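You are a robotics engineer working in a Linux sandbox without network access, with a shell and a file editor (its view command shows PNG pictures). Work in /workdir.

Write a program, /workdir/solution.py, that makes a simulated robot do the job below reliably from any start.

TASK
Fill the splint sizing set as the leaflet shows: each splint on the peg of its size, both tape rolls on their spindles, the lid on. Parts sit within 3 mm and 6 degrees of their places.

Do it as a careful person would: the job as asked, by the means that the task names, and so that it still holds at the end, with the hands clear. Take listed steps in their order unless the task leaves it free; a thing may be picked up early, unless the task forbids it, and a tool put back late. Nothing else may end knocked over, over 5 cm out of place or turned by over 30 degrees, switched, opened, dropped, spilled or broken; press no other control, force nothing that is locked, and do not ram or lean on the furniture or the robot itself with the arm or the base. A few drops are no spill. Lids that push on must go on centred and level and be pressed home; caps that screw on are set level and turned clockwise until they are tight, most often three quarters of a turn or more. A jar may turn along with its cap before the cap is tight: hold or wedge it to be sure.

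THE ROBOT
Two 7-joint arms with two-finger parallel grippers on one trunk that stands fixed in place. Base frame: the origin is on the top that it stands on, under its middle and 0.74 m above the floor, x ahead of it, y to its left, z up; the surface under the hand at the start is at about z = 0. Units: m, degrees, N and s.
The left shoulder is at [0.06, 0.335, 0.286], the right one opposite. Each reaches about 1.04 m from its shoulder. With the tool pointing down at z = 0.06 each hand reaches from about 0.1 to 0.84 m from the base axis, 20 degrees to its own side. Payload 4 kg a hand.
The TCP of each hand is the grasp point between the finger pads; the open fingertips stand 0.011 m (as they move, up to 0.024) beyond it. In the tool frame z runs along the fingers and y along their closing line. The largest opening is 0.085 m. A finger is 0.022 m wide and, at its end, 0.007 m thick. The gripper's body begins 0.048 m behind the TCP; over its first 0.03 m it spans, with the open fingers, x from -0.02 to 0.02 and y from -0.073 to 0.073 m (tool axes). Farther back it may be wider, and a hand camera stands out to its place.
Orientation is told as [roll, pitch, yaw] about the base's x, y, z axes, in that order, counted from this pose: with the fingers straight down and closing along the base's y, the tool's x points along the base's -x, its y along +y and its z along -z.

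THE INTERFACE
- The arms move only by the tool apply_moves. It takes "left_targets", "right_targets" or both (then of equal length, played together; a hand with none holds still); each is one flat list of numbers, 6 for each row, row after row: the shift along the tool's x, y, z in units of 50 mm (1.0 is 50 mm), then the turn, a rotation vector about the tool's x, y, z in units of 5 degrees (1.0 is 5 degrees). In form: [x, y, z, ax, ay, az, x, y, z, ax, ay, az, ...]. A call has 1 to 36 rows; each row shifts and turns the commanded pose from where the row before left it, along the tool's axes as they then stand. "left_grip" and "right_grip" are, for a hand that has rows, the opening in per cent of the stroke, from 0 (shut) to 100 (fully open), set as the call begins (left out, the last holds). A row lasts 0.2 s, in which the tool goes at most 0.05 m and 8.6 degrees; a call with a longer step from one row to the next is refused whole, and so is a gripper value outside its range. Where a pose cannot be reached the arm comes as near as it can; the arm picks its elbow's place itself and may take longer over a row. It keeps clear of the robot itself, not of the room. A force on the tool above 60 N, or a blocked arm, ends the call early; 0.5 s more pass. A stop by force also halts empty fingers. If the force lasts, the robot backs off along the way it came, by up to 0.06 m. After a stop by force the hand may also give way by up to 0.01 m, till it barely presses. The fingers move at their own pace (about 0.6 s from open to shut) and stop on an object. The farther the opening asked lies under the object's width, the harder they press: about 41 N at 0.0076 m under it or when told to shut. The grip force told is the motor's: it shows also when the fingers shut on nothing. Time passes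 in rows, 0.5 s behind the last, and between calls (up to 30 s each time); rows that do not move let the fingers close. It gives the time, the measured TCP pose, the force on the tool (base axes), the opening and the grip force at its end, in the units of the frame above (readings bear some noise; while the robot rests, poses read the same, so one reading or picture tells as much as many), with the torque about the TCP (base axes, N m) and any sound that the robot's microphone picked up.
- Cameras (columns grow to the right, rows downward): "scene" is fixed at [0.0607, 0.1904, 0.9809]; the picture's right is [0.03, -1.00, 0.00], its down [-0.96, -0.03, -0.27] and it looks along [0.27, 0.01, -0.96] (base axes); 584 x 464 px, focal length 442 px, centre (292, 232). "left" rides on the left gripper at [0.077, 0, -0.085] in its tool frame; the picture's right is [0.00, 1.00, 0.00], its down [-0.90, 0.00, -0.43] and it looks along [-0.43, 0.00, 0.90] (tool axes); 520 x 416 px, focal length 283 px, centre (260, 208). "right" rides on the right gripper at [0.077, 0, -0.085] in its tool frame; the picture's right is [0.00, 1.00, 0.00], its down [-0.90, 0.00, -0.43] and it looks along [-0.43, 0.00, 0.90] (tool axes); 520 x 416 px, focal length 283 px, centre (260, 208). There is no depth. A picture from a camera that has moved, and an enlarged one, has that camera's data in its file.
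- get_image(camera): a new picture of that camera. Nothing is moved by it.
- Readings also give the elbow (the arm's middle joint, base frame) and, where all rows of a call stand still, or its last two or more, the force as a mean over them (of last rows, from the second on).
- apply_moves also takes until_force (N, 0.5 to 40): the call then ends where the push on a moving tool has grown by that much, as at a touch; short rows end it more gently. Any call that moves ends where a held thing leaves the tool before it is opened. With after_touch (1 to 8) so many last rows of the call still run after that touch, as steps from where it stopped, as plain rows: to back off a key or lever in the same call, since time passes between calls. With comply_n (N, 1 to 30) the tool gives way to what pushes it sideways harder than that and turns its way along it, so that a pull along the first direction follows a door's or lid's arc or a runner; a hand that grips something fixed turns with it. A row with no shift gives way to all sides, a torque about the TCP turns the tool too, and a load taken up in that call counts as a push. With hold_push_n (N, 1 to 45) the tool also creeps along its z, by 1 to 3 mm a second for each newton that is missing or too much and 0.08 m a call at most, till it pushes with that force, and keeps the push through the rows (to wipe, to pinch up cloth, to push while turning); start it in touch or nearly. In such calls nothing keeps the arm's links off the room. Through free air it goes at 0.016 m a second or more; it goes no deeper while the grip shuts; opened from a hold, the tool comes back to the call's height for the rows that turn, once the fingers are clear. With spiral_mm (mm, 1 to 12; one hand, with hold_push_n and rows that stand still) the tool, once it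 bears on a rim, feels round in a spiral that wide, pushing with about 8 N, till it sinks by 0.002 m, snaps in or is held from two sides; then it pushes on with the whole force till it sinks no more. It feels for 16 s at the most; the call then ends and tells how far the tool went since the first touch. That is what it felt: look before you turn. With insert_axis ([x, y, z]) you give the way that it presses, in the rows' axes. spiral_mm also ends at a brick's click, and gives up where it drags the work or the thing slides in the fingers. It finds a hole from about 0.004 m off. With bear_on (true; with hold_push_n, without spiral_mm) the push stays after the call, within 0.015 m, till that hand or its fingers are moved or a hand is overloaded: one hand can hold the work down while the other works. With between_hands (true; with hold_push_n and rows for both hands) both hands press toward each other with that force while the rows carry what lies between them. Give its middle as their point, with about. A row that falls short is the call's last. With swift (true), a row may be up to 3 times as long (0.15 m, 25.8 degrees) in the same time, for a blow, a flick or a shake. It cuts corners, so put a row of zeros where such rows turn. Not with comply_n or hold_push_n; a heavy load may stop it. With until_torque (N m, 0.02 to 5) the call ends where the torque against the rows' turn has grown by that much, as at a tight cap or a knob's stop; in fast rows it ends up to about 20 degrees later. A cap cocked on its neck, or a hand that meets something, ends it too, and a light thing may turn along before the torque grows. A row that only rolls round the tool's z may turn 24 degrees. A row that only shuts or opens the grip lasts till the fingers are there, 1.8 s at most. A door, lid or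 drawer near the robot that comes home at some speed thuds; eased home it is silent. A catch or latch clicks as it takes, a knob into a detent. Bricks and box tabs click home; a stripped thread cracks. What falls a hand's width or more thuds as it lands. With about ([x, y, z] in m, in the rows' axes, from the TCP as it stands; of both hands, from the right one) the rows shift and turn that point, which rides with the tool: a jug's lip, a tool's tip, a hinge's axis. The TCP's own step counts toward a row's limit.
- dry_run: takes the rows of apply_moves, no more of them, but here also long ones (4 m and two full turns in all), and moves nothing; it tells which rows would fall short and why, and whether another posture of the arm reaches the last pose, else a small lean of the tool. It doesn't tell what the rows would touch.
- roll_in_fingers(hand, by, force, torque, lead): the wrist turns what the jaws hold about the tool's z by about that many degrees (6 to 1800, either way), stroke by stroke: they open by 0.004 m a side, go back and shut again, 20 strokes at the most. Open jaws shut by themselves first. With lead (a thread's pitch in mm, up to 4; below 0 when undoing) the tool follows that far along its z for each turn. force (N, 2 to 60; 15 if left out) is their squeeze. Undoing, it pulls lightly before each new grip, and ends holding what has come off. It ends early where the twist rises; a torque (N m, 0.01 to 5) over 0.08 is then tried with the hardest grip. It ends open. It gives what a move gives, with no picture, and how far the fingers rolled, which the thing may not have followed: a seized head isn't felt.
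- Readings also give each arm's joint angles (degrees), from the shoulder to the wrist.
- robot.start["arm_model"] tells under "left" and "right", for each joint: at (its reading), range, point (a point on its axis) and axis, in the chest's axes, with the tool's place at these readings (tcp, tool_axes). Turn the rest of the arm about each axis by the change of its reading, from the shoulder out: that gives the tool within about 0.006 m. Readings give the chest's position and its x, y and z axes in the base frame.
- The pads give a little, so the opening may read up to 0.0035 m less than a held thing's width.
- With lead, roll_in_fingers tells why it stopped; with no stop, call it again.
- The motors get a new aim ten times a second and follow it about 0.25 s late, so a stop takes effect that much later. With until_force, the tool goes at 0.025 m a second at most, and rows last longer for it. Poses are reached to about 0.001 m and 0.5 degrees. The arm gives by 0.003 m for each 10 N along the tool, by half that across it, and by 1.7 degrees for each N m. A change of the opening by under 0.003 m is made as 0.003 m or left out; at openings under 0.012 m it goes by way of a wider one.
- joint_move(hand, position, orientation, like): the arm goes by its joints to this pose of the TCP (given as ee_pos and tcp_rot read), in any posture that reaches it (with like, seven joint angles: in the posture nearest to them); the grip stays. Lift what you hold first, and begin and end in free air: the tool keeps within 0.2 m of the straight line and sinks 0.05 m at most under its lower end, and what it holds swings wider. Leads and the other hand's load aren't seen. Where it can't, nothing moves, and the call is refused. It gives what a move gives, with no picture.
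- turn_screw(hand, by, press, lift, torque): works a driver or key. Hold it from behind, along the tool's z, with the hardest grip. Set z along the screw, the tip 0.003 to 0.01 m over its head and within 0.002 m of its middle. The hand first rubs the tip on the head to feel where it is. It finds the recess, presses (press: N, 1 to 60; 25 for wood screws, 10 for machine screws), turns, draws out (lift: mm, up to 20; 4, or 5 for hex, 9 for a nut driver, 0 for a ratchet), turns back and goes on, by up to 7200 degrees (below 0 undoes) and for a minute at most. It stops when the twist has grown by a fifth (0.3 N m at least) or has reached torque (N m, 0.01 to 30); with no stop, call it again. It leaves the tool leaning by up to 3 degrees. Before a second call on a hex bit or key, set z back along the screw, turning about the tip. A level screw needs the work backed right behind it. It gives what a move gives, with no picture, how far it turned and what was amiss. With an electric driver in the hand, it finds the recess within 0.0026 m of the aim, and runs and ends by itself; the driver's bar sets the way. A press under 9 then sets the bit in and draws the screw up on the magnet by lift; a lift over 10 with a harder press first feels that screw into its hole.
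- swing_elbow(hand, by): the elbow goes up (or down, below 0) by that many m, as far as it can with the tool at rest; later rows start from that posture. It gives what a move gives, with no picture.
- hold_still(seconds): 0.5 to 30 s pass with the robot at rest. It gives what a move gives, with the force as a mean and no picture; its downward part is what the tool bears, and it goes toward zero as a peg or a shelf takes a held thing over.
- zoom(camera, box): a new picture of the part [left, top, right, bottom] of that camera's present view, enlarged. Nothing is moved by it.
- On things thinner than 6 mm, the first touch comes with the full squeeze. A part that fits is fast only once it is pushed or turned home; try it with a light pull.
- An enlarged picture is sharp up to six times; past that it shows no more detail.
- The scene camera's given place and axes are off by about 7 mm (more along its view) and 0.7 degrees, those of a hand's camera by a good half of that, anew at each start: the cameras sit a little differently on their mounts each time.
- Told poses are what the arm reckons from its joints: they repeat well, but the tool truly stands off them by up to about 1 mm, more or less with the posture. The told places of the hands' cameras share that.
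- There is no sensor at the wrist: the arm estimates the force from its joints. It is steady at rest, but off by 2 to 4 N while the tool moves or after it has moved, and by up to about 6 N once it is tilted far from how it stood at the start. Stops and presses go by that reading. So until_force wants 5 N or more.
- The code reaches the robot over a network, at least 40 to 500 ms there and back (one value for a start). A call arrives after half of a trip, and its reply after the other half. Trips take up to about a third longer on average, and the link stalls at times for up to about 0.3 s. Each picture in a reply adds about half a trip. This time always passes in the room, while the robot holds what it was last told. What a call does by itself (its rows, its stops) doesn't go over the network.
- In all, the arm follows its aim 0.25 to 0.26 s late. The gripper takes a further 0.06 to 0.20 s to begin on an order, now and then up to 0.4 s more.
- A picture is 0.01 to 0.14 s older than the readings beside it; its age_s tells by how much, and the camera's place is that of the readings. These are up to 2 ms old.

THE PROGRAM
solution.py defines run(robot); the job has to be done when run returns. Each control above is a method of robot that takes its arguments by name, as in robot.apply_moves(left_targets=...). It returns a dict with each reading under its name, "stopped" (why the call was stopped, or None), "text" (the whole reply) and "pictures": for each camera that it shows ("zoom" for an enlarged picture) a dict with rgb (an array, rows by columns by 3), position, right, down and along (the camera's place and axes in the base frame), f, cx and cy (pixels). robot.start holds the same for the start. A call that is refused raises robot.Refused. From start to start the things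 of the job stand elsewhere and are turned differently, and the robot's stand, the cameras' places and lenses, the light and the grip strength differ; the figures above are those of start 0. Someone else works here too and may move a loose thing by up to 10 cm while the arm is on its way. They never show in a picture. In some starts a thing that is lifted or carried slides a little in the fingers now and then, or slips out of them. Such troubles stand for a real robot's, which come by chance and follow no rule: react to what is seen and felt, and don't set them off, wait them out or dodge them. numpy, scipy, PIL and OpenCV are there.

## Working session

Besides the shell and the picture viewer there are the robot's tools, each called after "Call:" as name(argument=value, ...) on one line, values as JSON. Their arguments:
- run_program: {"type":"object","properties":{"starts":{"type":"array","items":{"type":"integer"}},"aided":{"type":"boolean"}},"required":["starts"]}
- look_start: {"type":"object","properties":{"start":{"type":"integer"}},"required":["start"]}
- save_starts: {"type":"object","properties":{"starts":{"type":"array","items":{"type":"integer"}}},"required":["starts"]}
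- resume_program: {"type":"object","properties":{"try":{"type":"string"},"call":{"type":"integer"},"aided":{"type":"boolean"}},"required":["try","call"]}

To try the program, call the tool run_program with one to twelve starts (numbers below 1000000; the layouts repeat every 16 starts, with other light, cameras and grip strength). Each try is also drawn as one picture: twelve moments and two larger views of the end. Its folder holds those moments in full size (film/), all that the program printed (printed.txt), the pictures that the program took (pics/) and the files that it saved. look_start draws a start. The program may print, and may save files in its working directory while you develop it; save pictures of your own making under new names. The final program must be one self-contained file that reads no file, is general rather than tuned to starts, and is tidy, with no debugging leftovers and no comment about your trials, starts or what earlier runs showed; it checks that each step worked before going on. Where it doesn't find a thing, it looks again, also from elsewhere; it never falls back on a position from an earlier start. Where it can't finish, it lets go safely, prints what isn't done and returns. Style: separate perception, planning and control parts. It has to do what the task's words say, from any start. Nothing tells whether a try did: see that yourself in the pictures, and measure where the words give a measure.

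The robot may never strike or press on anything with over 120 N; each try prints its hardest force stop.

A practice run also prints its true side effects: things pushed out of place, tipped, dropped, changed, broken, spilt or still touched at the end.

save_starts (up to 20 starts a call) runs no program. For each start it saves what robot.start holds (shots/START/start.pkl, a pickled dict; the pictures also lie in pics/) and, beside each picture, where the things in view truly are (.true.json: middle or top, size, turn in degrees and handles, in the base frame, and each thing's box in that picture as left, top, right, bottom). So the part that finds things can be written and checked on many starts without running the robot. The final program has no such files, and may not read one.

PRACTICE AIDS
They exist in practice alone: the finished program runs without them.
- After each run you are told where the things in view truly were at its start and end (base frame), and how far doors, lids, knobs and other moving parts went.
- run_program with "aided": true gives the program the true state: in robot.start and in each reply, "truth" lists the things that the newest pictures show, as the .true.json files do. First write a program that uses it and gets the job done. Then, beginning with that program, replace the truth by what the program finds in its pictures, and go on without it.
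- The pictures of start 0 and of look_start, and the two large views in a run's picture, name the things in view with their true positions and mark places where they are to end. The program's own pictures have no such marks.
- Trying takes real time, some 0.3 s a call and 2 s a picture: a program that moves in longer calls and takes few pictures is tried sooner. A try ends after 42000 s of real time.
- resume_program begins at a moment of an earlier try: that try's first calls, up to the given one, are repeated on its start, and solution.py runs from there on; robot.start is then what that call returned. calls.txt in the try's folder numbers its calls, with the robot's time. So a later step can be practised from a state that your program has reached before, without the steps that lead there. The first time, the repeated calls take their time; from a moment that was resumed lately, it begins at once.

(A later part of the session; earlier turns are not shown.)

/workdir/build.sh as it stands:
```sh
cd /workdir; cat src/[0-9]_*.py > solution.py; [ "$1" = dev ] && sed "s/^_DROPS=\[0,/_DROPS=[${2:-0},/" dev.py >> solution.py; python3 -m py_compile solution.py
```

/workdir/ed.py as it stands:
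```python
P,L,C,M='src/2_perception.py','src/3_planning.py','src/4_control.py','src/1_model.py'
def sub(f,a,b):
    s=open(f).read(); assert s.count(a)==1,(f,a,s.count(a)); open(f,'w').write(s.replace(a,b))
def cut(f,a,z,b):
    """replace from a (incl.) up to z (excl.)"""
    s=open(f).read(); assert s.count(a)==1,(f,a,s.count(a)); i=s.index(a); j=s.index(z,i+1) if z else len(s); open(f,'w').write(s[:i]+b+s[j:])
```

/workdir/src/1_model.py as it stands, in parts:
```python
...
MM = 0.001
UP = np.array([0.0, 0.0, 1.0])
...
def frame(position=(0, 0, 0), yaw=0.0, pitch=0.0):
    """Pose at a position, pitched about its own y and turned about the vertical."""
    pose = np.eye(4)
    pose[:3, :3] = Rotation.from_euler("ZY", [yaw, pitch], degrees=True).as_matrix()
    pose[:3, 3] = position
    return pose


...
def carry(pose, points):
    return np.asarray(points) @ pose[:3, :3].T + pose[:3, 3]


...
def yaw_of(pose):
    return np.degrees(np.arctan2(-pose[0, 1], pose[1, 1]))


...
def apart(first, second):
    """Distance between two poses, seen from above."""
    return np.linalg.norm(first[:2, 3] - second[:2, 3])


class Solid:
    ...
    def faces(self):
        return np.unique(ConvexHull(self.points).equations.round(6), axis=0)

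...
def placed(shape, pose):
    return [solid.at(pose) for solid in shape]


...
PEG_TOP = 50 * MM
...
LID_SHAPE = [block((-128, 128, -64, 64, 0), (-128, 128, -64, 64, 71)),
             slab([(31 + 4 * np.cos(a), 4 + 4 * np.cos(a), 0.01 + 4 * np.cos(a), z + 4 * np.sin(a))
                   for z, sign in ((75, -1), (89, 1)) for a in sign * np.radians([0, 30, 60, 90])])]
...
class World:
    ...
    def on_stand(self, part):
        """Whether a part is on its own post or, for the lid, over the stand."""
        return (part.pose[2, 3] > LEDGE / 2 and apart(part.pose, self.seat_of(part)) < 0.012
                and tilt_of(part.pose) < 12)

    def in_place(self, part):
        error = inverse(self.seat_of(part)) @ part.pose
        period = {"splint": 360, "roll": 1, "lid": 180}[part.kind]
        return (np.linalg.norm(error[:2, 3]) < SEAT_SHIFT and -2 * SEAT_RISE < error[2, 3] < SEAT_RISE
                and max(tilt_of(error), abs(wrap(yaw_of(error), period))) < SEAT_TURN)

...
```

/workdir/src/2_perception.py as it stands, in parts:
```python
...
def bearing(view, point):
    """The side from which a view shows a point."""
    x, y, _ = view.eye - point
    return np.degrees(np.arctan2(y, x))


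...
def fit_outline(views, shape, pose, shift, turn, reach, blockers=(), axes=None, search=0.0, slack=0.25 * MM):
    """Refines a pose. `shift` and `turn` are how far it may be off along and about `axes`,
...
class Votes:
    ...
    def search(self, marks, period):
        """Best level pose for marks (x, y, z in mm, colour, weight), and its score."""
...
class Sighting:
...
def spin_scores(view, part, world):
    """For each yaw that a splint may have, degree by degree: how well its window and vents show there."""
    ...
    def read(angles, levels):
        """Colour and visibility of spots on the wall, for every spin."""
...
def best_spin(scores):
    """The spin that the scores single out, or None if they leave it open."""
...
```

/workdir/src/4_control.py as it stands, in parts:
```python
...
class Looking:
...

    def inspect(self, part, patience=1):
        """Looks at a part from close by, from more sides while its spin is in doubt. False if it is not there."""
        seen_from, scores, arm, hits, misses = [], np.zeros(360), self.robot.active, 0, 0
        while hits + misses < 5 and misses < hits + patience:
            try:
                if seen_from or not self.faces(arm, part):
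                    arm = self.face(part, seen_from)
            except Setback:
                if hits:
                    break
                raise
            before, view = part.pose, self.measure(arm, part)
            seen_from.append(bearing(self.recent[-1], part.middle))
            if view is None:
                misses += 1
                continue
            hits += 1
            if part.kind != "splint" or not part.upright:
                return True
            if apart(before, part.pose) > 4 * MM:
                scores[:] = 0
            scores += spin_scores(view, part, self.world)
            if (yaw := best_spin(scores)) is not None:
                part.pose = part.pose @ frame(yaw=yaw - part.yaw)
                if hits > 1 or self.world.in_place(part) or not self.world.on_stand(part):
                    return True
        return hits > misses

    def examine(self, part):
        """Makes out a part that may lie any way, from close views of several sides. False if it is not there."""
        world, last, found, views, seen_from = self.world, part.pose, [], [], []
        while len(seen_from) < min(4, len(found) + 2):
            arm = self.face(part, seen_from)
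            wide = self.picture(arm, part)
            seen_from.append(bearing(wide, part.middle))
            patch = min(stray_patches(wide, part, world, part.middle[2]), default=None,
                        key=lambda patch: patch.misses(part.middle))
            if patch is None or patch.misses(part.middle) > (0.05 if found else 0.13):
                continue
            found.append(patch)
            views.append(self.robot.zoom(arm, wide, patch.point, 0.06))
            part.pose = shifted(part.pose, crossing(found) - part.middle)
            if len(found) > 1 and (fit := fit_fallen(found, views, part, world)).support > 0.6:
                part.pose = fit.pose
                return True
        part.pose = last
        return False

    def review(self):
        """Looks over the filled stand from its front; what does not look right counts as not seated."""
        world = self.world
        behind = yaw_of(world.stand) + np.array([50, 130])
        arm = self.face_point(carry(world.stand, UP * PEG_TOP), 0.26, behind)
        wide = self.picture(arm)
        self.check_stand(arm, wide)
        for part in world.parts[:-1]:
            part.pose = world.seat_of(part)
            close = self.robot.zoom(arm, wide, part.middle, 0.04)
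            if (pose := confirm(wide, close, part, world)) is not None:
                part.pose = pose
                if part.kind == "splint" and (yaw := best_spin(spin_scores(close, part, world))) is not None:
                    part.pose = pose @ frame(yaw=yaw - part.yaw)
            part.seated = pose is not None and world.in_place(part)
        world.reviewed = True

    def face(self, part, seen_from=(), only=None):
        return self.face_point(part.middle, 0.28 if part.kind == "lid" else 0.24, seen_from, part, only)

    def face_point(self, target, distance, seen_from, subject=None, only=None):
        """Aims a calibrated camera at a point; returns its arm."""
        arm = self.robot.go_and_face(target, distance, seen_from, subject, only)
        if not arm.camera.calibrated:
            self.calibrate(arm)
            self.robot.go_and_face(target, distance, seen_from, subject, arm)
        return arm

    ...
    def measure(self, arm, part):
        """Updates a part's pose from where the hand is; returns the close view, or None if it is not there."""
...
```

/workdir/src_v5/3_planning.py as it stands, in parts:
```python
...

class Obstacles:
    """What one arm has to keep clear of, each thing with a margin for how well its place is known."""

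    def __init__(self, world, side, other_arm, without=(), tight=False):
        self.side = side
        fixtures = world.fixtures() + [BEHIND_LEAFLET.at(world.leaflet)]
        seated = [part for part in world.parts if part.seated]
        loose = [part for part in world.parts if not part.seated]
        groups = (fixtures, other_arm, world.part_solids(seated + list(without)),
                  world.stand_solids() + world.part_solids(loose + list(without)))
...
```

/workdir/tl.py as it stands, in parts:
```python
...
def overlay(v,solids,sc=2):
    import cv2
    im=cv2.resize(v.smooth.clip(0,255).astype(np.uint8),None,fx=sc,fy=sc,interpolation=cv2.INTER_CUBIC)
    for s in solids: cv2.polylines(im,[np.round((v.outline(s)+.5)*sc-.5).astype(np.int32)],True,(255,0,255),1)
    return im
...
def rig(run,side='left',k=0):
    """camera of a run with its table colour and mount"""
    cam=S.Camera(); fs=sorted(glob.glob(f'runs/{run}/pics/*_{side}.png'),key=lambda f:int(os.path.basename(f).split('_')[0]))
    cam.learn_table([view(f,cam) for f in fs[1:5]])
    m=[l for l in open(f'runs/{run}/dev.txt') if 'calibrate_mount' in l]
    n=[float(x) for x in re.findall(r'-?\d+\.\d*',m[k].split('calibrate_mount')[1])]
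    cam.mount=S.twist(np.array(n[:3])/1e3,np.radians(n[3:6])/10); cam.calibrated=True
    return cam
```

```bash
cd /workdir && grep -E "SPIN black|fit_held black|in_place black|drive|transfer ==|set_opening" runs/020_start72/dev.txt | awk -F'[[s]' '$2<=330' | cut -c1-200; grep -E "SPIN black|in_place black" runs/020_start72/dev.txt | tail -8
```

```text
[42s c22] drive right [ 360. -330.  396.] y180 l0 roll 1 elb 8
[44s c24] drive left [360. 380. 166.] y45 l6 roll 150 elb 7
[46s c26] drive left [367. 232. 171.] y45 l6 roll 124 elb 20
[52s c29] drive left [362. 231. 171.] y165 l6 roll -1 elb 4
[57s c32] drive left [366. 227. 171.] y-75 l6 roll -119 elb 51
[62s c36] drive left [358. 371. 166.] y-75 l6 roll -108 elb 4
[62s c38] spin_scores SPIN black post 0 off -167 elev 12 max 0.0 err None
[68s c40] drive left [347. 380. 166.] y165 l6 roll 28 elb 18
[68s c42] spin_scores SPIN black post 0 off 77 elev 13 max 5.8 err -1.1
[68s c42] transfer == black splint (size 8) left yaw -134 lean -8 open 41 spin 0 goal [360.4 185.6  22. ] y-137.5 t0.0
[72s c44] drive left [362. 389. 123.] y-134 l-8 roll -28 elb 12
[81s c50] set_opening 25.3 -> 28.8 F 19.5
[81s c52] fit_held black d[-0.8 -0.2 -0. ] rot[-0.1  0.9  0. ] sup 0.97 seen 0.56 col 0.71 | true-est [ 0.3  0.5 -0.1] y1 tilt 0/0
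[92s c57] drive left [360. 183. 133.] y91 l-8 roll 50 elb 10 w 28.8 F 19.0
[92s c59] fit_held black d[-0.9 -0.2  0.1] rot[-0.2  0.9  0. ] sup 1.00 seen 0.57 col 0.94 | true-est [-0.9 -1.   0.5] y1 tilt 1/0
[101s c63] set_opening 40.8 -> 41.2 F 0.1
[103s c66] spin_scores SPIN black post 1 off 138 elev 30 max 1.1 err None
[108s c68] drive left [356. 183. 188.] y-150 l6 roll -59 elb 19
[108s c70] spin_scores SPIN black post 1 off -103 elev 14 max 1.9 err None
[116s c73] drive left [345. 202. 187.] y-45 l-6 roll -155 elb 5
[116s c75] spin_scores SPIN black post 1 off 2 elev 25 max 9.4 err 3.8
[116s c75] in_place black splint (size 8) False [0.1 0.  0. ] y3.6 t0.0
[116s c75] transfer == black splint (size 8) left yaw -80 lean -0 open 41 spin 0 goal [360.2 186.3  22. ] y-137.7 t0.0
[120s c77] drive left [360. 186. 138.] y-80 l-0 roll -127 elb 15
[129s c83] set_opening 25.3 -> 29.7 F 19.5
[129s c85] fit_held black d[-2.2 -0.2  0.5] rot[-0.1  0.9  0. ] sup 0.93 seen 0.61 col 0.79 | true-est [-0.1 -0.8 -0.1] y-3 tilt 0/0
[135s c89] drive left [360. 186. 131.] y-84 l0 roll -125 elb 16 w 29.7 F 20.2
[135s c91] fit_held black d[-2.2 -0.2  0.5] rot[-0.2  0.7 -0. ] sup 0.98 seen 0.62 col 0.91 | true-est [-0.2 -0.9 -0.1] y-2 tilt 0/0
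[143s c95] set_opening 40.8 -> 40.9 F 0.0
[145s c98] spin_scores SPIN black post 1 off -33 elev 22 max 6.2 err -9.8
[145s c98] in_place black splint (size 8) False [-0.4  0.3  0. ] y-12.1 t0.0
[150s c100] drive left [355. 187. 188.] y165 l6 roll -21 elb 36
[150s c102] spin_scores SPIN black post 1 off -145 elev 13 max 0.7 err None
[150s c102] in_place black splint (size 8) False [0.3 0.2 0. ] y-12.1 t0.0
[150s c102] transfer == black splint (size 8) left yaw 168 lean 0 open 41 spin 0 goal [361.1 185.2  22. ] y-137.7 t0.0
[153s c104] drive left [361. 185. 138.] y168 l0 roll -29 elb 60
[162s c110] set_opening 25.3 -> 29.1 F 19.4
[162s c112] fit_held black d[-1.  -0.3 -0.4] rot[ 0.  -0.4  0. ] sup 0.89 seen 0.54 col 0.93 | true-est [-0.4  0.4 -0.1] y7 tilt 0/0
[168s c116] drive left [361. 185. 131.] y-180 l0 roll -39 elb 51 w 29.1 F 19.0
[168s c118] fit_held black d[-1.2 -0.3 -0.1] rot[-0.  -0.2 -0. ] sup 0.99 seen 0.54 col 0.87 | true-est [-0.7  0.1 -0.1] y7 tilt 0/0
[176s c122] set_opening 40.8 -> 41.2 F 0.0
[178s c125] spin_scores SPIN black post 1 off -138 elev 22 max 0.1 err None
[184s c127] drive left [363. 180. 188.] y-60 l6 roll -150 elb 1
[184s c129] spin_scores SPIN black post 1 off -19 elev 13 max 4.9 err 1.4
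[184s c129] in_place black splint (size 8) False [ 0.5 -0.1  0. ] y8.3 t0.0
[184s c129] transfer == black splint (size 8) left yaw -87 lean -0 open 41 spin 0 goal [360.3 185.9  22. ] y-137.8 t0.0
[187s c131] drive left [360. 186. 138.] y-87 l-0 roll -120 elb 15
[196s c137] set_opening 25.3 -> 28.8 F 19.9
[196s c139] fit_held black d[-1.7 -0.1  0.3] rot[ 0.1  0.5 -0. ] sup 0.92 seen 0.54 col 0.85 | true-est [ 0.3 -0.5 -0.1] y-2 tilt 0/0
[202s c143] drive left [360. 185. 131.] y-96 l0 roll -114 elb 19 w 28.8 F 19.6
[202s c145] fit_held black d[-1.8 -0.1  0.4] rot[0.1 0.6 0. ] sup 0.97 seen 0.54 col 0.93 | true-est [ 0.1 -0.3  0.3] y-2 tilt 0/0
[210s c149] set_opening 40.8 -> 41.2 F 0.0
[212s c152] spin_scores SPIN black post 1 off -45 elev 22 max 4.0 err None
[218s c154] drive left [356. 188. 188.] y150 l6 roll -4 elb 39
[218s c156] spin_scores SPIN black post 1 off -159 elev 13 max 0.9 err None
[227s c159] drive left [365. 188. 188.] y30 l6 roll 132 elb 9
[227s c161] spin_scores SPIN black post 1 off 81 elev 13 max 3.1 err None
[227s c161] in_place black splint (size 8) False [0.1 0.5 0. ] y-7.8 t0.0
[227s c161] transfer == black splint (size 8) left yaw 88 lean -0 open 41 spin 0 goal [359.3 184.4  22. ] y-137.8 t0.0
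[231s c163] drive left [360. 184. 138.] y88 l-0 roll 70 elb 10
[240s c169] set_opening 25.3 -> 29.1 F 19.3
[240s c171] fit_held black d[-0.2 -0.3 -0.7] rot[-0.4 -0.6 -0. ] sup 0.94 seen 0.53 col 0.97 | true-est [ 0.2 -0.  -0.1] y6 tilt 0/0
[246s c175] drive left [359. 185. 131.] y96 l0 roll 64 elb 13 w 29.1 F 19.3
[246s c177] fit_held black d[-0.4 -0.3 -0.6] rot[-0.4 -0.5 -0. ] sup 0.96 seen 0.54 col 0.94 | true-est [ 0.2 -1.   0.1] y6 tilt 0/0
[254s c181] set_opening 40.8 -> 41.2 F 0.0
[256s c184] spin_scores SPIN black post 1 off 138 elev 22 max 0.6 err None
[264s c187] drive left [356. 182. 188.] y-150 l6 roll -66 elb 5
[264s c189] spin_scores SPIN black post 1 off -108 elev 13 max 1.0 err None
[270s c191] drive left [344. 202. 187.] y-45 l-6 roll -151 elb 6
[270s c193] spin_scores SPIN black post 1 off -3 elev 25 max 8.3 err 1.6
[270s c193] in_place black splint (size 8) False [0.7 0.  0. ] y7.8 t0.0
[270s c193] transfer == black splint (size 8) left yaw -82 lean -0 open 41 spin 0 goal [359.8 185.7  22. ] y-137.8 t0.0
[274s c195] drive left [359. 185. 138.] y-82 l-0 roll -120 elb 9
[283s c201] set_opening 25.3 -> 29.1 F 20.2
[283s c203] fit_held black d[-1.9 -0.3  0.6] rot[-0.2  0.7  0. ] sup 0.86 seen 0.56 col 0.83 | true-est [-0.  -0.2 -0.1] y-2 tilt 0/0
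[288s c207] drive left [360. 186. 131.] y-90 l0 roll -112 elb 7 w 29.1 F 19.3
[288s c209] fit_held black d[-1.9 -0.3  0.6] rot[-0.2  0.6  0. ] sup 0.96 seen 0.56 col 0.92 | true-est [ 0.3 -0.1  0.1] y-2 tilt 0/0
[297s c213] set_opening 40.8 -> 40.3 F 0.0
[299s c216] spin_scores SPIN black post 1 off -40 elev 22 max 4.1 err None
[305s c218] drive left [355. 188. 188.] y150 l6 roll 2 elb 20
[305s c220] spin_scores SPIN black post 1 off -160 elev 13 max 1.1 err None
[313s c223] drive left [365. 187. 188.] y30 l6 roll 132 elb 9
[313s c225] spin_scores SPIN black post 1 off 80 elev 13 max 4.5 err -1.7
[313s c225] in_place black splint (size 8) False [0.1 0.3 0. ] y-6.2 t0.0
[313s c225] transfer == black splint (size 8) left yaw 90 lean 0 open 41 spin 0 goal [359.4 185.   22. ] y-137.7 t0.0
[318s c227] drive left [360. 185. 138.] y90 l0 roll 69 elb 11
[327s c233] set_opening 25.3 -> 29.1 F 19.6
[327s c235] fit_held black d[-0.7 -0.3 -0.6] rot[-0.2 -0.7 -0. ] sup 0.96 seen 0.53 col 0.96 | true-est [ 0.5  0.3 -0.1] y5 tilt 0/0
[531s c385] spin_scores SPIN black post 1 off -4 elev 25 max 12.3 err 0.4
[531s c385] in_place black splint (size 8) False [0.2 0.  0. ] y7.1 t0.0
[995s c715] spin_scores SPIN black post 1 off -149 elev 13 max 1.6 err None
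[1001s c719] spin_scores SPIN black post 1 off -28 elev 13 max 4.1 err None
[1005s c723] spin_scores SPIN black post 1 off 90 elev 11 max 3.1 err -2.4
[1005s c723] in_place black splint (size 8) True [-0.   0.4  0. ] y1.0 t0.0
[1012s c731] spin_scores SPIN black post 1 off -39 elev 23 max 6.9 err -3.3
[1012s c731] in_place black splint (size 8) True [-0.4  0.3  0. ] y-1.5 t0.0
```

```bash
cd /workdir && python3 - <<'E'
import glob,re,numpy as np,collections
R=[]
for f in glob.glob('runs/01[6-9]_*/dev.txt')+glob.glob('runs/020_*/dev.txt'):
    for l in open(f):
        m=re.search(r'SPIN (\w+) post (\d) off (-?\d+) elev (\d+) max (-?[\d.]+) err (\S+)',l)
        if m: R.append((m[1],int(m[2]),int(m[3]),int(m[4]),float(m[5]),None if m[6]=='None' else float(m[6]),f.split('/')[1],l.split(']')[0]))
print(len(R))
for col in 'white yellow orange red purple blue green black'.split():
    for post in (0,1):
        s=''
        for lo,hi in ((0,20),(20,50),(50,70),(70,110),(110,181)):
            e=np.array([r[5] for r in R if r[0]==col and r[1]==post and lo<=abs(r[2])<hi and r[5] is not None])
            n=sum(1 for r in R if r[0]==col and r[1]==post and lo<=abs(r[2])<hi)
            s+=f' | {lo}-{hi}: {len(e)}/{n} '+(f'rms {np.sqrt((e**2).mean()):.1f} mx {np.abs(e).max():.0f}' if len(e) else '')
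        print(col[:4],post,s)
for r in R:
    if r[5] is not None and abs(r[5])>3.2: print(r)
E
```

```text
1133
whit 0  | 0-20: 12/12 rms 0.5 mx 1 | 20-50: 8/8 rms 0.5 mx 1 | 50-70: 2/2 rms 0.7 mx 1 | 70-110: 9/9 rms 0.6 mx 2 | 110-181: 4/10 rms 0.4 mx 1
whit 1  | 0-20: 3/3 rms 0.6 mx 1 | 20-50: 15/15 rms 0.6 mx 1 | 50-70: 32/33 rms 0.9 mx 3 | 70-110: 18/22 rms 1.1 mx 4 | 110-181: 5/19 rms 0.3 mx 0
yell 0  | 0-20: 6/6 rms 0.2 mx 0 | 20-50: 10/10 rms 0.6 mx 1 | 50-70: 6/6 rms 0.7 mx 1 | 70-110: 12/12 rms 1.0 mx 3 | 110-181: 3/13 rms 0.4 mx 1
yell 1  | 0-20: 6/6 rms 0.9 mx 2 | 20-50: 32/32 rms 1.4 mx 4 | 50-70: 12/12 rms 1.0 mx 2 | 70-110: 18/21 rms 0.9 mx 3 | 110-181: 3/17 rms 0.8 mx 1
oran 0  | 0-20: 5/5 rms 0.6 mx 1 | 20-50: 8/8 rms 0.7 mx 1 | 50-70: 2/2 rms 0.5 mx 1 | 70-110: 18/18 rms 0.8 mx 2 | 110-181: 3/12 rms 0.2 mx 0
oran 1  | 0-20: 9/9 rms 1.1 mx 2 | 20-50: 33/33 rms 0.6 mx 1 | 50-70: 25/25 rms 1.4 mx 4 | 70-110: 5/7 rms 0.7 mx 1 | 110-181: 1/5 rms 0.8 mx 1
red 0  | 0-20: 7/7 rms 0.6 mx 1 | 20-50: 13/13 rms 0.7 mx 1 | 50-70: 6/6 rms 1.0 mx 2 | 70-110: 8/8 rms 1.3 mx 3 | 110-181: 2/21 rms 0.5 mx 1
red 1  | 0-20: 17/17 rms 0.8 mx 2 | 20-50: 15/15 rms 1.3 mx 2 | 50-70: 31/31 rms 1.1 mx 3 | 70-110: 8/10 rms 1.0 mx 2 | 110-181: 1/21 rms 1.2 mx 1
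purp 0  | 0-20: 9/9 rms 0.4 mx 1 | 20-50: 7/7 rms 0.5 mx 1 | 50-70: 8/8 rms 0.7 mx 1 | 70-110: 14/14 rms 0.7 mx 1 | 110-181: 2/14 rms 0.9 mx 1
purp 1  | 0-20: 5/5 rms 0.4 mx 1 | 20-50: 34/34 rms 0.7 mx 1 | 50-70: 10/15 rms 0.6 mx 1 | 70-110: 7/10 rms 1.1 mx 2 | 110-181: 7/19 rms 0.9 mx 2
blue 0  | 0-20: 12/12 rms 0.4 mx 1 | 20-50: 11/11 rms 0.8 mx 2 | 50-70: 8/8 rms 1.0 mx 2 | 70-110: 8/8 rms 39.6 mx 112 | 110-181: 1/16 rms 0.1 mx 0
blue 1  | 0-20: 24/24 rms 0.9 mx 2 | 20-50: 26/26 rms 0.5 mx 1 | 50-70: 10/10 rms 1.5 mx 4 | 70-110: 7/8 rms 0.8 mx 2 | 110-181: 2/11 rms 0.6 mx 1
gree 0  | 0-20: 8/8 rms 0.4 mx 0 | 20-50: 10/10 rms 0.5 mx 1 | 50-70: 7/7 rms 0.7 mx 1 | 70-110: 10/12 rms 0.7 mx 1 | 110-181: 1/25 rms 0.8 mx 1
gree 1  | 0-20: 31/31 rms 0.6 mx 2 | 20-50: 19/20 rms 0.6 mx 1 | 50-70: 7/7 rms 0.6 mx 1 | 70-110: 6/9 rms 0.9 mx 2 | 110-181: 5/16 rms 0.4 mx 1
blac 0  | 0-20: 6/6 rms 0.6 mx 1 | 20-50: 11/12 rms 0.6 mx 1 | 50-70: 9/9 rms 0.7 mx 1 | 70-110: 12/12 rms 0.8 mx 1 | 110-181: 1/19 rms 1.3 mx 1
blac 1  | 0-20: 19/20 rms 1.2 mx 4 | 20-50: 37/44 rms 3.1 mx 14 | 50-70: 8/9 rms 0.9 mx 1 | 70-110: 15/23 rms 1.2 mx 3 | 110-181: 2/24 rms 1.0 mx 1
('black', 1, -49, 17, 5.9, 14.2, '019_start50', '[147s c142')
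('blue', 0, 104, 7, 5.2, 112.0, '019_start61', '[191s c165')
('yellow', 1, 40, 9, 9.2, -3.3, '019_start48', '[922s c641')
('orange', 1, -62, 23, 7.9, 4.0, '017_start7', '[300s c236')
('white', 1, 74, 22, 3.7, -4.3, '018_start43', '[488s c322')
('yellow', 1, 31, 10, 8.0, -4.1, '018_start32', '[630s c415')
('black', 1, 2, 25, 9.4, 3.8, '020_start72', '[116s c75')
('black', 1, -33, 22, 6.2, -9.8, '020_start72', '[145s c98')
('black', 1, 82, 13, 3.1, -3.3, '020_start72', '[400s c289')
('orange', 1, 58, 21, 5.2, -3.6, '020_start72', '[840s c597')
('black', 1, -39, 23, 6.9, -3.3, '020_start72', '[1012s c731')
('blue', 1, -53, 16, 5.6, 4.0, '020_start70', '[164s c129')
```

```bash
cd /workdir && cat >> tl.py <<'E'
def at_call(run,c):
    """picture file of call c (or the last one before it)"""
    n=sum(1 for l in open(f'runs/{run}/calls.txt') if re.search('get_image|zoom',l) and int(l.split()[0])<=c)
    fs=sorted(glob.glob(f'runs/{run}/pics/*.png'),key=lambda f:int(os.path.basename(f).split('_')[0]))
    return [f for f in fs if not os.path.basename(f).startswith('000')][n-1]
E
sh build.sh; python3 - <<'E'
from tl import *
fs=[at_call('020_start72',c) for c in (75,98,152,161,193)]+[at_call('019_start50',142)]
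print(fs)
ims=[(np.array(Image.open(f).convert('RGB'))/255.)**0.55*255 for f in fs]
ims=[np.array(Image.fromarray(i.astype(np.uint8)).resize((520,416))) for i in ims]
Image.fromarray(np.vstack([np.hstack(ims[:3]),np.hstack(ims[3:])])).save('m.png')
E
```

```text
['runs/020_start72/pics/092_zoom.png', 'runs/020_start72/pics/119_zoom.png', 'runs/020_start72/pics/179_zoom.png', 'runs/020_start72/pics/189_zoom.png', 'runs/020_start72/pics/224_zoom.png', 'runs/019_start50/pics/163_zoom.png']
```

View /workdir/m.png

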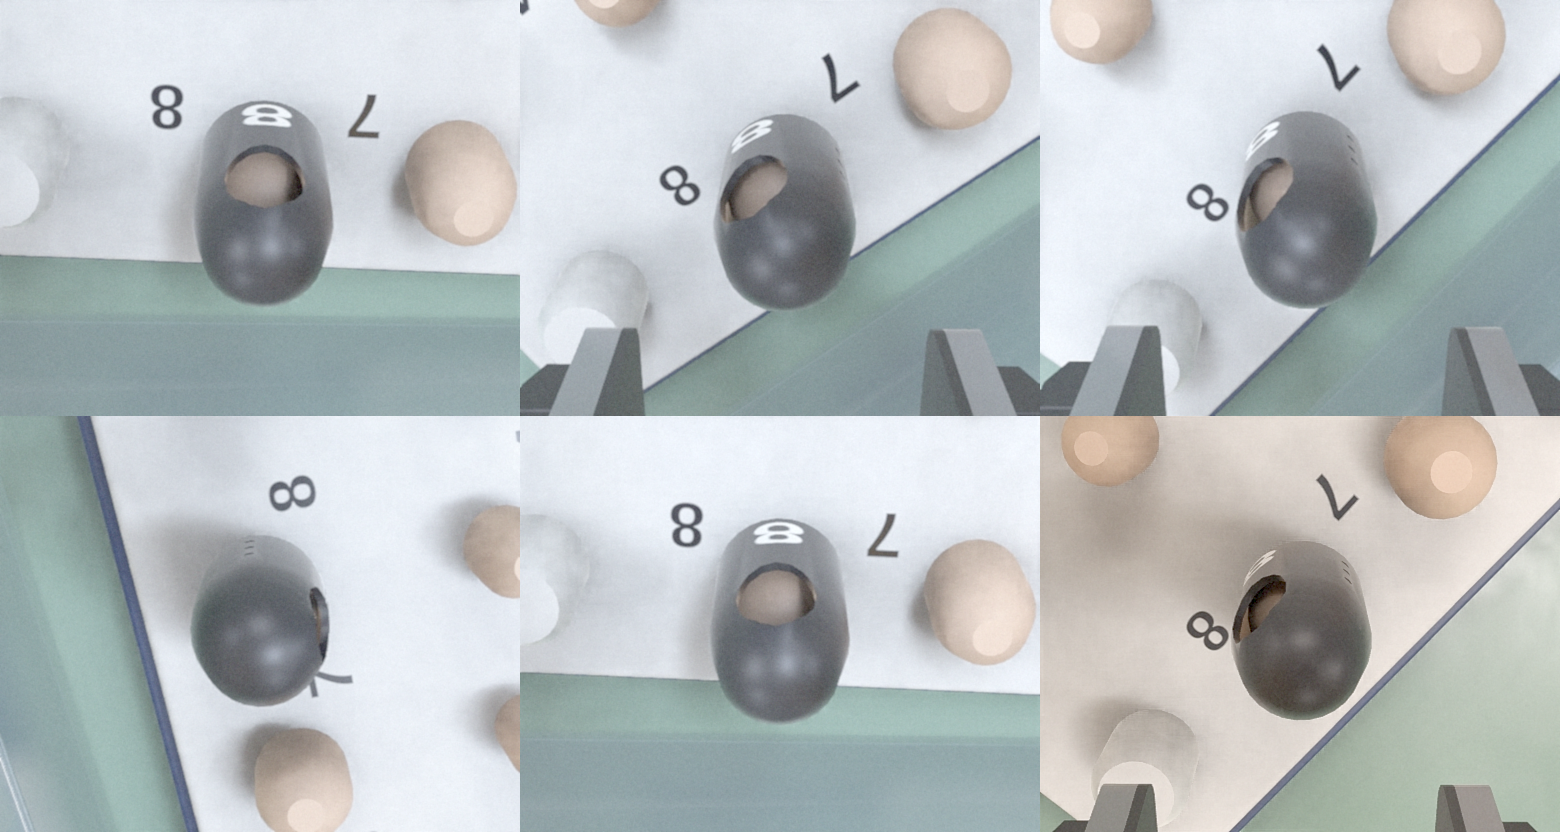

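```bash
cd /workdir && python3 - <<'E'
from ed import *
cut(C,"    def inspect(self, part, patience=1):","    def examine(self, part):",'''    def inspect(self, part, patience=1):
        """Looks at a part from close by, from more sides while its spin is in doubt. False if it is not there."""
        world, arm = self.world, self.robot.active
        seen_from, total, hits, misses = [], np.zeros(360), 0, 0
        while hits + misses < 5 and misses < hits + patience:
            try:
                if (hits, misses) == (1, 0) and world.on_stand(part):
                    arm = self.face(part, behind(part.pose))
                elif seen_from or not self.faces(arm, part):
                    arm = self.face(part, seen_from)
            except Setback:
                if hits:
                    break
                raise
            before, view = part.pose, self.measure(arm, part)
            seen_from.append(bearing(self.recent[-1], part.middle))
            if view is None:
                misses += 1
                continue
            hits += 1
            if part.kind != "splint" or not part.upright:
                return True
            scores = spin_scores(view, part, world)
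            total = scores + total * (apart(before, part.pose) < 4 * MM)
            if (yaw := best_spin(scores)) is not None or (yaw := best_spin(total)) is not None:
                part.pose = part.pose @ frame(yaw=yaw - part.yaw)
                if hits > 1 or world.in_place(part) or not world.on_stand(part):
                    return True
        return hits > misses

''')
sub(C,"""        behind = yaw_of(world.stand) + np.array([50, 130])
        arm = self.face_point(carry(world.stand, UP * PEG_TOP), 0.26, behind)""","""        arm = self.face_point(carry(world.stand, UP * PEG_TOP), 0.26, behind(world.stand, 40))""")
sub(L,'''class Obstacles:
    """What one arm''','''def behind(pose, spread=70):
    """Two bearings at the back of a splint or of the stand: the view farthest from both is of its front."""
    return yaw_of(pose) + 90 + np.array([-spread, spread])


class Obstacles:
    """What one arm''')
E
sh build.sh; awk -F'[[s]' '$2>=468 && $2<=500' runs/020_start68/dev.txt | cut -c1-200 | grep -v -E "SPIN|best_spin|fit_on_post|in_place .* splint"; echo; awk -F'[[s]' '$2>=508 && $2<=575' runs/020_start66/dev.txt | cut -c1-200 | grep -v -E "SPIN|best_spin|fit_on_post|in_place .* splint"
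```

```text
[471s c372] drive right [355. 211. 209.] y-75 l6 roll -42 elb 31
[471s c373] fit_stand [355.3 211.4  -0. ] y-134.7 t0.0 sup 0.90 seen 0.82
[471s c382] in_place tape roll 1 True [-0.1  0.1  0. ] y0.0 t0.0
[471s c383] in_place tape roll 2 True [-0.1  0.6  0. ] y0.0 t0.0
[471s c383] review #R flagged []
[471s c383] transfer == lid right yaw -135 lean 0 open 27 spin 180 goal [355.3 211.4  14. ] y45.3 t0.0
[477s c385] drive right [467.  99. 183.] y-135 l0 roll -1 elb 3
[477s c386] fit_lid [467.6  99.4  -0. ] y44.5 t0.0 sup 1.00 seen 1.00 | true-est [-0.6 -0.4  0.5] y-180 tilt 0/0
[477s c387] fit_lid [467.3  98.8  -0.1] y44.6 t0.0 sup 0.74 seen 1.00 | true-est [-0.3  0.2  0.6] y-180 tilt 0/0
[477s c388] fit_lid [467.3  98.8  -0.3] y44.7 t0.0 sup 0.72 seen 1.00 | true-est [-0.3  0.2  0.8] y-180 tilt 0/0
[477s c388]   !! advance the lid does not show where it was
[477s c389] fit_lid [467.7  99.1  -0. ] y44.5 t0.0 sup 1.00 seen 1.00 | true-est [-0.7 -0.1  0.5] y-179 tilt 0/0
[477s c390] fit_lid [467.4  98.7  -0.2] y44.7 t0.0 sup 0.88 seen 1.00 | true-est [-0.3  0.3  0.7] y-180 tilt 0/0
[477s c391] fit_lid [467.3  98.7  -0.3] y44.7 t0.0 sup 0.94 seen 1.00 | true-est [-0.3  0.3  0.8] y-180 tilt 0/0
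[477s c391] transfer == lid left yaw 45 lean -0 open 27 spin 180 goal [355.3 211.4  14. ] y45.3 t0.0
[483s c393] drive right [ 360. -330.  396.] y180 l0 roll 0 elb 11
[493s c397] untwist from [  1.5  38.7 -51.7  91.5  32.5  66.2  77.6] rise 0.00
[496s c398] turn_joints left -> [-28.4  28.5  -1.5  92.7   0.9  58.9 105.2] want [-29.6  28.4   0.   92.9   0.1  58.7 105.7] err[0.  0.1 0.4]
[496s c398] drive left [467.  99. 183.] y45 l-0 roll 105 elb 9
[496s c399] fit_lid [466.2  99.3  -0. ] y44.6 t0.0 sup 1.00 seen 1.00 | true-est [ 0.8 -0.3  0.5] y-180 tilt 0/0
[496s c400] fit_lid [466.4  99.4  -0.3] y44.8 t0.0 sup 1.00 seen 1.00 | true-est [ 0.6 -0.4  0.8] y-180 tilt 0/0

[508s c410] drive left [324. 267. 209.] y120 l6 roll 56 elb 6
[508s c411] fit_stand [324.3 266.7  -0. ] y0.4 t0.0 sup 0.86 seen 0.82
[508s c420] in_place tape roll 1 True [ 0.3 -0.2  0. ] y0.0 t0.0
[508s c421] in_place tape roll 2 True [-0.1  0.2  0. ] y-0.0 t0.0
[508s c421] review #R flagged []
[508s c421] transfer == lid left yaw 45 lean 0 open 27 spin 180 goal [324.3 266.7  14. ] y-179.6 t0.0
[514s c423] drive left [467.  99. 183.] y45 l0 roll 105 elb 7
[514s c424] fit_lid [466.1  98.8  -0.1] y45.2 t0.0 sup 1.00 seen 1.00 | true-est [0.9 0.2 0.6] y180 tilt 0/0
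[514s c425] fit_lid [466.4  98.9  -0.4] y45.2 t0.0 sup 0.92 seen 1.00 | true-est [0.6 0.1 0.9] y180 tilt 0/0
[520s c428] feel_towards short -0.1 err[ 1.1 -0.2 -0.1]
[522s c429] set_opening 11.5 -> 15.9 F 16.2
[522s c431] fit_held navy d[-0.7  0.1  0.9] rot[ 0. -1.  0.] sup 1.00 seen 0.59 col 0.92 | true-est [0.1 0.6 0.9] y180 tilt 0/0
[524s c432]   stop: apply_moves stopped in row 5 (left hand): the held thing left the tool; the commanded pose is now the measured one
[524s c432]   !! advance the left arm was stopped (stopped in row 5 (left hand): the held thing left the tool; the commanded pose is now the measured one)
[526s c434] drive left [464.  94. 260.] y60 l6 roll 96 elb 6
[530s c438] drive left [465. 107. 260.] y180 l6 roll -22 elb 48
[530s c440] fit_lid [444.3 125.    5.7] y39.9 t17.4 sup 0.69 seen 1.00 | true-est [ 7.4 -7.7 -3.1] y-180 tilt 0/17
[530s c440] fit_lid [460.7 106.2  -0.5] y40.0 t0.3 sup 0.95 seen 1.00 | true-est [0.4 0.6 1. ] y180 tilt 0/0
[530s c440] fit_lid [460.6 106.1  -0.6] y40.0 t0.4 sup 0.95 seen 1.00 | true-est [0.4 0.6 1.1] y180 tilt 0/0
[530s c440] fit_lid [463.5 132.9   9. ] y41.6 t19.3 sup 0.75 seen 1.00 | true-est [ -1.  -10.6  -5.9] y178 tilt 0/19
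[530s c440] fit_lid [431.5 103.4  17.5] y38.8 t22.2 sup 0.67 seen 1.00 | true-est [ 12.    2.2 -13.6] y-179 tilt 0/22
[530s c440] fit_lid [462.6 131.9   7.9] y41.4 t18.5 sup 0.73 seen 1.00 | true-est [ -0.6 -10.2  -5. ] y179 tilt 0/18
[530s c440] fit_lid [444.4 125.    5.7] y39.9 t17.4 sup 0.69 seen 1.00 | true-est [ 7.4 -7.7 -3. ] y-180 tilt 0/17
[530s c440] fit_lid [460.7 106.2  -0.6] y40.0 t0.3 sup 0.91 seen 1.00 | true-est [0.4 0.6 1.1] y180 tilt 0/0
[530s c440] fit_fallen navy [460.7 106.2   0. ] y40.0 t0.0 sup 1.00 seen 1.00 | true-est [0.3 0.8 0.5] y180 tilt 0/0
[530s c440] examine navy True
[533s c442] drive left [465. 106. 260.] y180 l6 roll -22 elb 48
[533s c443] fit_lid [460.3 106.6  -0. ] y40.1 t0.0 sup 1.00 seen 1.00 | true-est [0.7 0.4 0.5] y180 tilt 0/0
[533s c444] fit_lid [460.6 106.8  -0.2] y40.1 t0.0 sup 1.00 seen 1.00 | true-est [0.4 0.2 0.7] y180 tilt 0/0
[536s c446] drive left [324. 267. 209.] y120 l6 roll 56 elb 6
[536s c447] fit_stand [324.4 266.5  -0. ] y0.4 t0.0 sup 0.90 seen 0.81
[536s c456] in_place tape roll 1 True [ 0.1 -0.1  0. ] y0.0 t0.0
[536s c457] in_place tape roll 2 True [-0.2  0.4  0. ] y0.0 t0.0
[536s c457] review #R flagged []
[536s c457] transfer == lid left yaw 40 lean -0 open 27 spin 180 goal [324.4 266.5  14. ] y-179.6 t0.0
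[543s c459] drive left [461. 107. 183.] y40 l-0 roll 115 elb 11
[543s c460] fit_lid [460.4 106.3  -0.1] y39.8 t0.0 sup 1.00 seen 1.00 | true-est [0.6 0.7 0.6] y-180 tilt 0/0
[543s c461] fit_lid [460.7 106.3  -0.3] y39.9 t0.0 sup 0.99 seen 1.00 | true-est [0.3 0.7 0.8] y-180 tilt 0/0
[549s c464] feel_towards short -0.6 err[ 0.5 -0.4 -0.6]
[551s c465] set_opening 11.5 -> 15.9 F 16.2
[551s c467] fit_held navy d[-0.7  0.1  0.6] rot[ 0.  -0.9 -0.1] sup 1.00 seen 0.59 col 0.90 | true-est [0.9 0.1 0.8] y-180 tilt 0/0
[559s c471] untwist from [-48.    3.5  36.9 126.3  -2.6  51.   -9.6] rise 0.00
[561s c472] turn_joints left -> [-16.    3.8   2.9 125.3  -0.2  50.9 -13.1] want [-13.6   3.9   0.  125.3   0.1  50.9 -13.9] err[ 0.1  0.1 -0.2]
[561s c472] drive left [325. 267. 198.] y-180 l-0 roll -13 elb 4 w 15.9 F 16.0
[561s c474] fit_held navy d[-0.6  0.   5.8] rot[-0.  -0.9 -0. ] sup 1.00 seen 0.61 col 0.95 | true-est [ 0.7  0.4 -4.4] y180 tilt 0/0
[561s c474] fit_stand [324.5 266.7  -0. ] y0.4 t0.0 sup 0.89 seen 0.75
[569s c477] feel_towards short 1.4 err[0.5 0.5 1.4]
[570s c478] set_opening 27.0 -> 26.7 F 0.1
[571s c480] fit_stand [324.7 266.7  -0.1] y0.4 t0.0 sup 0.86 seen 0.81
[571s c481] fit_lid [323.8 267.5  12.3] y-179.5 t0.5 sup 1.00 seen 1.00 | true-est [ 0.7 -0.4  2.2] y179 tilt 0/1
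[571s c481] in_place lid True [-0.8  0.8 -1.7] y-179.8 t0.5
[571s c481] END cpu 31
[571s c481] TRUE stand [325. 267.  25.] (0.0, 0)
[571s c481] TRUE white [223. 239.  42.] (0.0, 0)
[571s c481] TRUE yellow [269. 239.  43.] (0.0, 0)
[571s c481] TRUE orange [315. 239.  44.] (0.0, 0)
[571s c481] TRUE red [361. 239.  45.] (1.0, 0)
[571s c481] TRUE purple [222. 296.  46.] (0.0, 0)
[571s c481] TRUE blue [268. 296.  47.] (0.0, 0)
[571s c481] TRUE green [315. 296.  48.] (-2.0, 0)
[571s c481] TRUE black [360. 297.  49.] (1.0, 0)
[571s c481] TRUE tape0 [418. 238.  35.] (39.0, 0)
[571s c481] TRUE tape1 [418. 296.  35.] (29.0, 0)
[571s c481] TRUE navy [325. 267.  61.] (0.0, 0)
[571s c481] TRUE sizing set leaflet [579. -42. 133.] (-135.0, 0)
[571s c481] TRUE set sleeves carton [ 237. -414.   60.] (-133.0, 0)
[571s c481] TRUE set labels carton [979. 329.  60.] (-137.0, 0)
```

```bash
cd /workdir && python3 - <<'E'
import glob,re,numpy as np
for f in sorted(glob.glob('runs/01[6-9]_*/dev.txt')+glob.glob('runs/020_*/dev.txt')):
    calls={int(l.split()[0]):l.split()[-1] for l in open(f.replace('dev.txt','calls.txt')) if l.split()[0].isdigit()}
    out=[]
    for l in open(f):
        m=re.search(r' c(\d+)\] fit_lid .* t([\d.]+) sup ([\d.]+) seen ([\d.]+) \| true-est \[(.*)\]',l)
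        if m and calls.get(int(m[1]))=='zoom' and np.abs(np.array(m[5].split(),float)).max()<2.5 and float(m[2])<2: out.append(m[3])
    if out and min(map(float,out))<0.93: print(f.split('/')[1],' '.join(out))
E
```

```text
016_start14 0.87 0.87 1.00 1.00 0.78 1.00 1.00
018_start43 0.98 0.71 0.95 1.00
018_start46 0.78 0.79 1.00 1.00 0.99
020_start66 1.00 0.92 0.95 0.95 0.91 1.00 0.99 1.00
020_start67 1.00 1.00 0.73
020_start68 1.00 0.74 0.72 0.88 0.94 1.00 1.00
```

```bash
cd /workdir && cat > t22.py <<'E'
from tl import *
import itertools
ims=[]
for run in ['020_start68','018_start43','018_start46','020_start67','020_start66','020_start70']:
    calls={int(l.split()[0]):l.split()[-1] for l in open(f'runs/{run}/calls.txt') if l.split()[0].isdigit()}
    L=open(f'runs/{run}/dev.txt').read().split('\n')
    order=[ [x for x in L[:i] if ' drive ' in x][-1].split('drive ')[1].split()[0] for i,l in enumerate(L) if 'calibrate_mount' in l]
    for l in L:
        m=re.search(r' c(\d+)\] fit_lid \[(.*?)\] y(\S+) t([\d.]+) sup ([\d.]+) seen ([\d.]+) \| true-est \[(.*)\]',l)
        if m and calls.get(int(m[1]))=='zoom' and float(m[4])<2:
            c=int(m[1]); k=c
            while calls[k]!='get_image': k-=1
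            fw,fz=at_call(run,k),at_call(run,c); side=fw.split('_')[-1][:-4]
            if side not in order: continue
            cam=rig(run,side,order.index(side))
            vs=[view(fw,cam,w=27),view(fz,cam,w=27)]
            pose=S.frame(np.array(m[2].split(),float)/1e3,float(m[3])); free=pose[2,3]>.004
            shift, turn = ((0.02, 0.02, 0.01), (5, 5, 5)) if free else ((0.02, 0.02, 0.1e-3), (0.02, 0.02, 5))
            r=[S.fit_outline(vs,S.LID_SHAPE[1:],pose,shift,turn,.003,search=.012,slack=s) for s in (.00025,.0004,.0005)]
            print(run,c,m[5],[round(x.support,2) for x in r],flush=True)
            if float(m[5])<.8 and len(ims)<6: ims.append(np.array(Image.fromarray(overlay(vs[1],S.placed(S.LID_SHAPE[1:],r[0].pose),1)).resize((520,416))))
ims+=[ims[0]*0]*(6-len(ims))
Image.fromarray(np.vstack([np.hstack(ims[:3]),np.hstack(ims[3:])])).save('m.png')
E
python3 t22.py
```

```text
020_start68 370 1.00 [np.float64(1.0), np.float64(1.0), np.float64(1.0)]
020_start68 387 0.74 [np.float64(1.0), np.float64(1.0), np.float64(1.0)]
020_start68 388 0.72 [np.float64(1.0), np.float64(1.0), np.float64(1.0)]
020_start68 390 0.88 [np.float64(1.0), np.float64(1.0), np.float64(1.0)]
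020_start68 391 0.94 [np.float64(1.0), np.float64(1.0), np.float64(1.0)]
020_start68 400 1.00 [np.float64(1.0), np.float64(1.0), np.float64(1.0)]
020_start68 419 1.00 [np.float64(1.0), np.float64(1.0), np.float64(1.0)]
018_start43 409 0.98 [np.float64(1.0), np.float64(1.0), np.float64(1.0)]
018_start43 426 0.71 [np.float64(0.9), np.float64(1.0), np.float64(1.0)]
018_start43 427 0.95 [np.float64(1.0), np.float64(1.0), np.float64(1.0)]
018_start43 446 1.00 [np.float64(1.0), np.float64(1.0), np.float64(1.0)]
018_start46 371 0.78 [np.float64(0.78), np.float64(0.88), np.float64(0.98)]
018_start46 372 0.79 [np.float64(0.79), np.float64(0.91), np.float64(0.99)]
018_start46 376 1.00 [np.float64(1.0), np.float64(1.0), np.float64(1.0)]
018_start46 393 1.00 [np.float64(1.0), np.float64(1.0), np.float64(1.0)]
018_start46 412 0.99 [np.float64(0.99), np.float64(1.0), np.float64(1.0)]
020_start67 443 1.00 [np.float64(1.0), np.float64(1.0), np.float64(1.0)]
020_start67 460 1.00 [np.float64(1.0), np.float64(1.0), np.float64(1.0)]
020_start67 479 0.73 [np.float64(1.0), np.float64(1.0), np.float64(1.0)]
020_start66 408 1.00 [np.float64(1.0), np.float64(1.0), np.float64(1.0)]
020_start66 425 0.92 [np.float64(1.0), np.float64(1.0), np.float64(1.0)]
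020_start66 440 0.95 [np.float64(1.0), np.float64(1.0), np.float64(1.0)]
020_start66 440 0.95 [np.float64(1.0), np.float64(1.0), np.float64(1.0)]
020_start66 440 0.91 [np.float64(1.0), np.float64(1.0), np.float64(1.0)]
020_start66 444 1.00 [np.float64(1.0), np.float64(1.0), np.float64(1.0)]
020_start66 461 0.99 [np.float64(1.0), np.float64(1.0), np.float64(1.0)]
020_start66 481 1.00 [np.float64(1.0), np.float64(1.0), np.float64(1.0)]
020_start70 450 1.00 [np.float64(1.0), np.float64(1.0), np.float64(1.0)]
020_start70 468 0.99 [np.float64(1.0), np.float64(1.0), np.float64(1.0)]
020_start70 487 1.00 [np.float64(1.0), np.float64(1.0), np.float64(1.0)]
```

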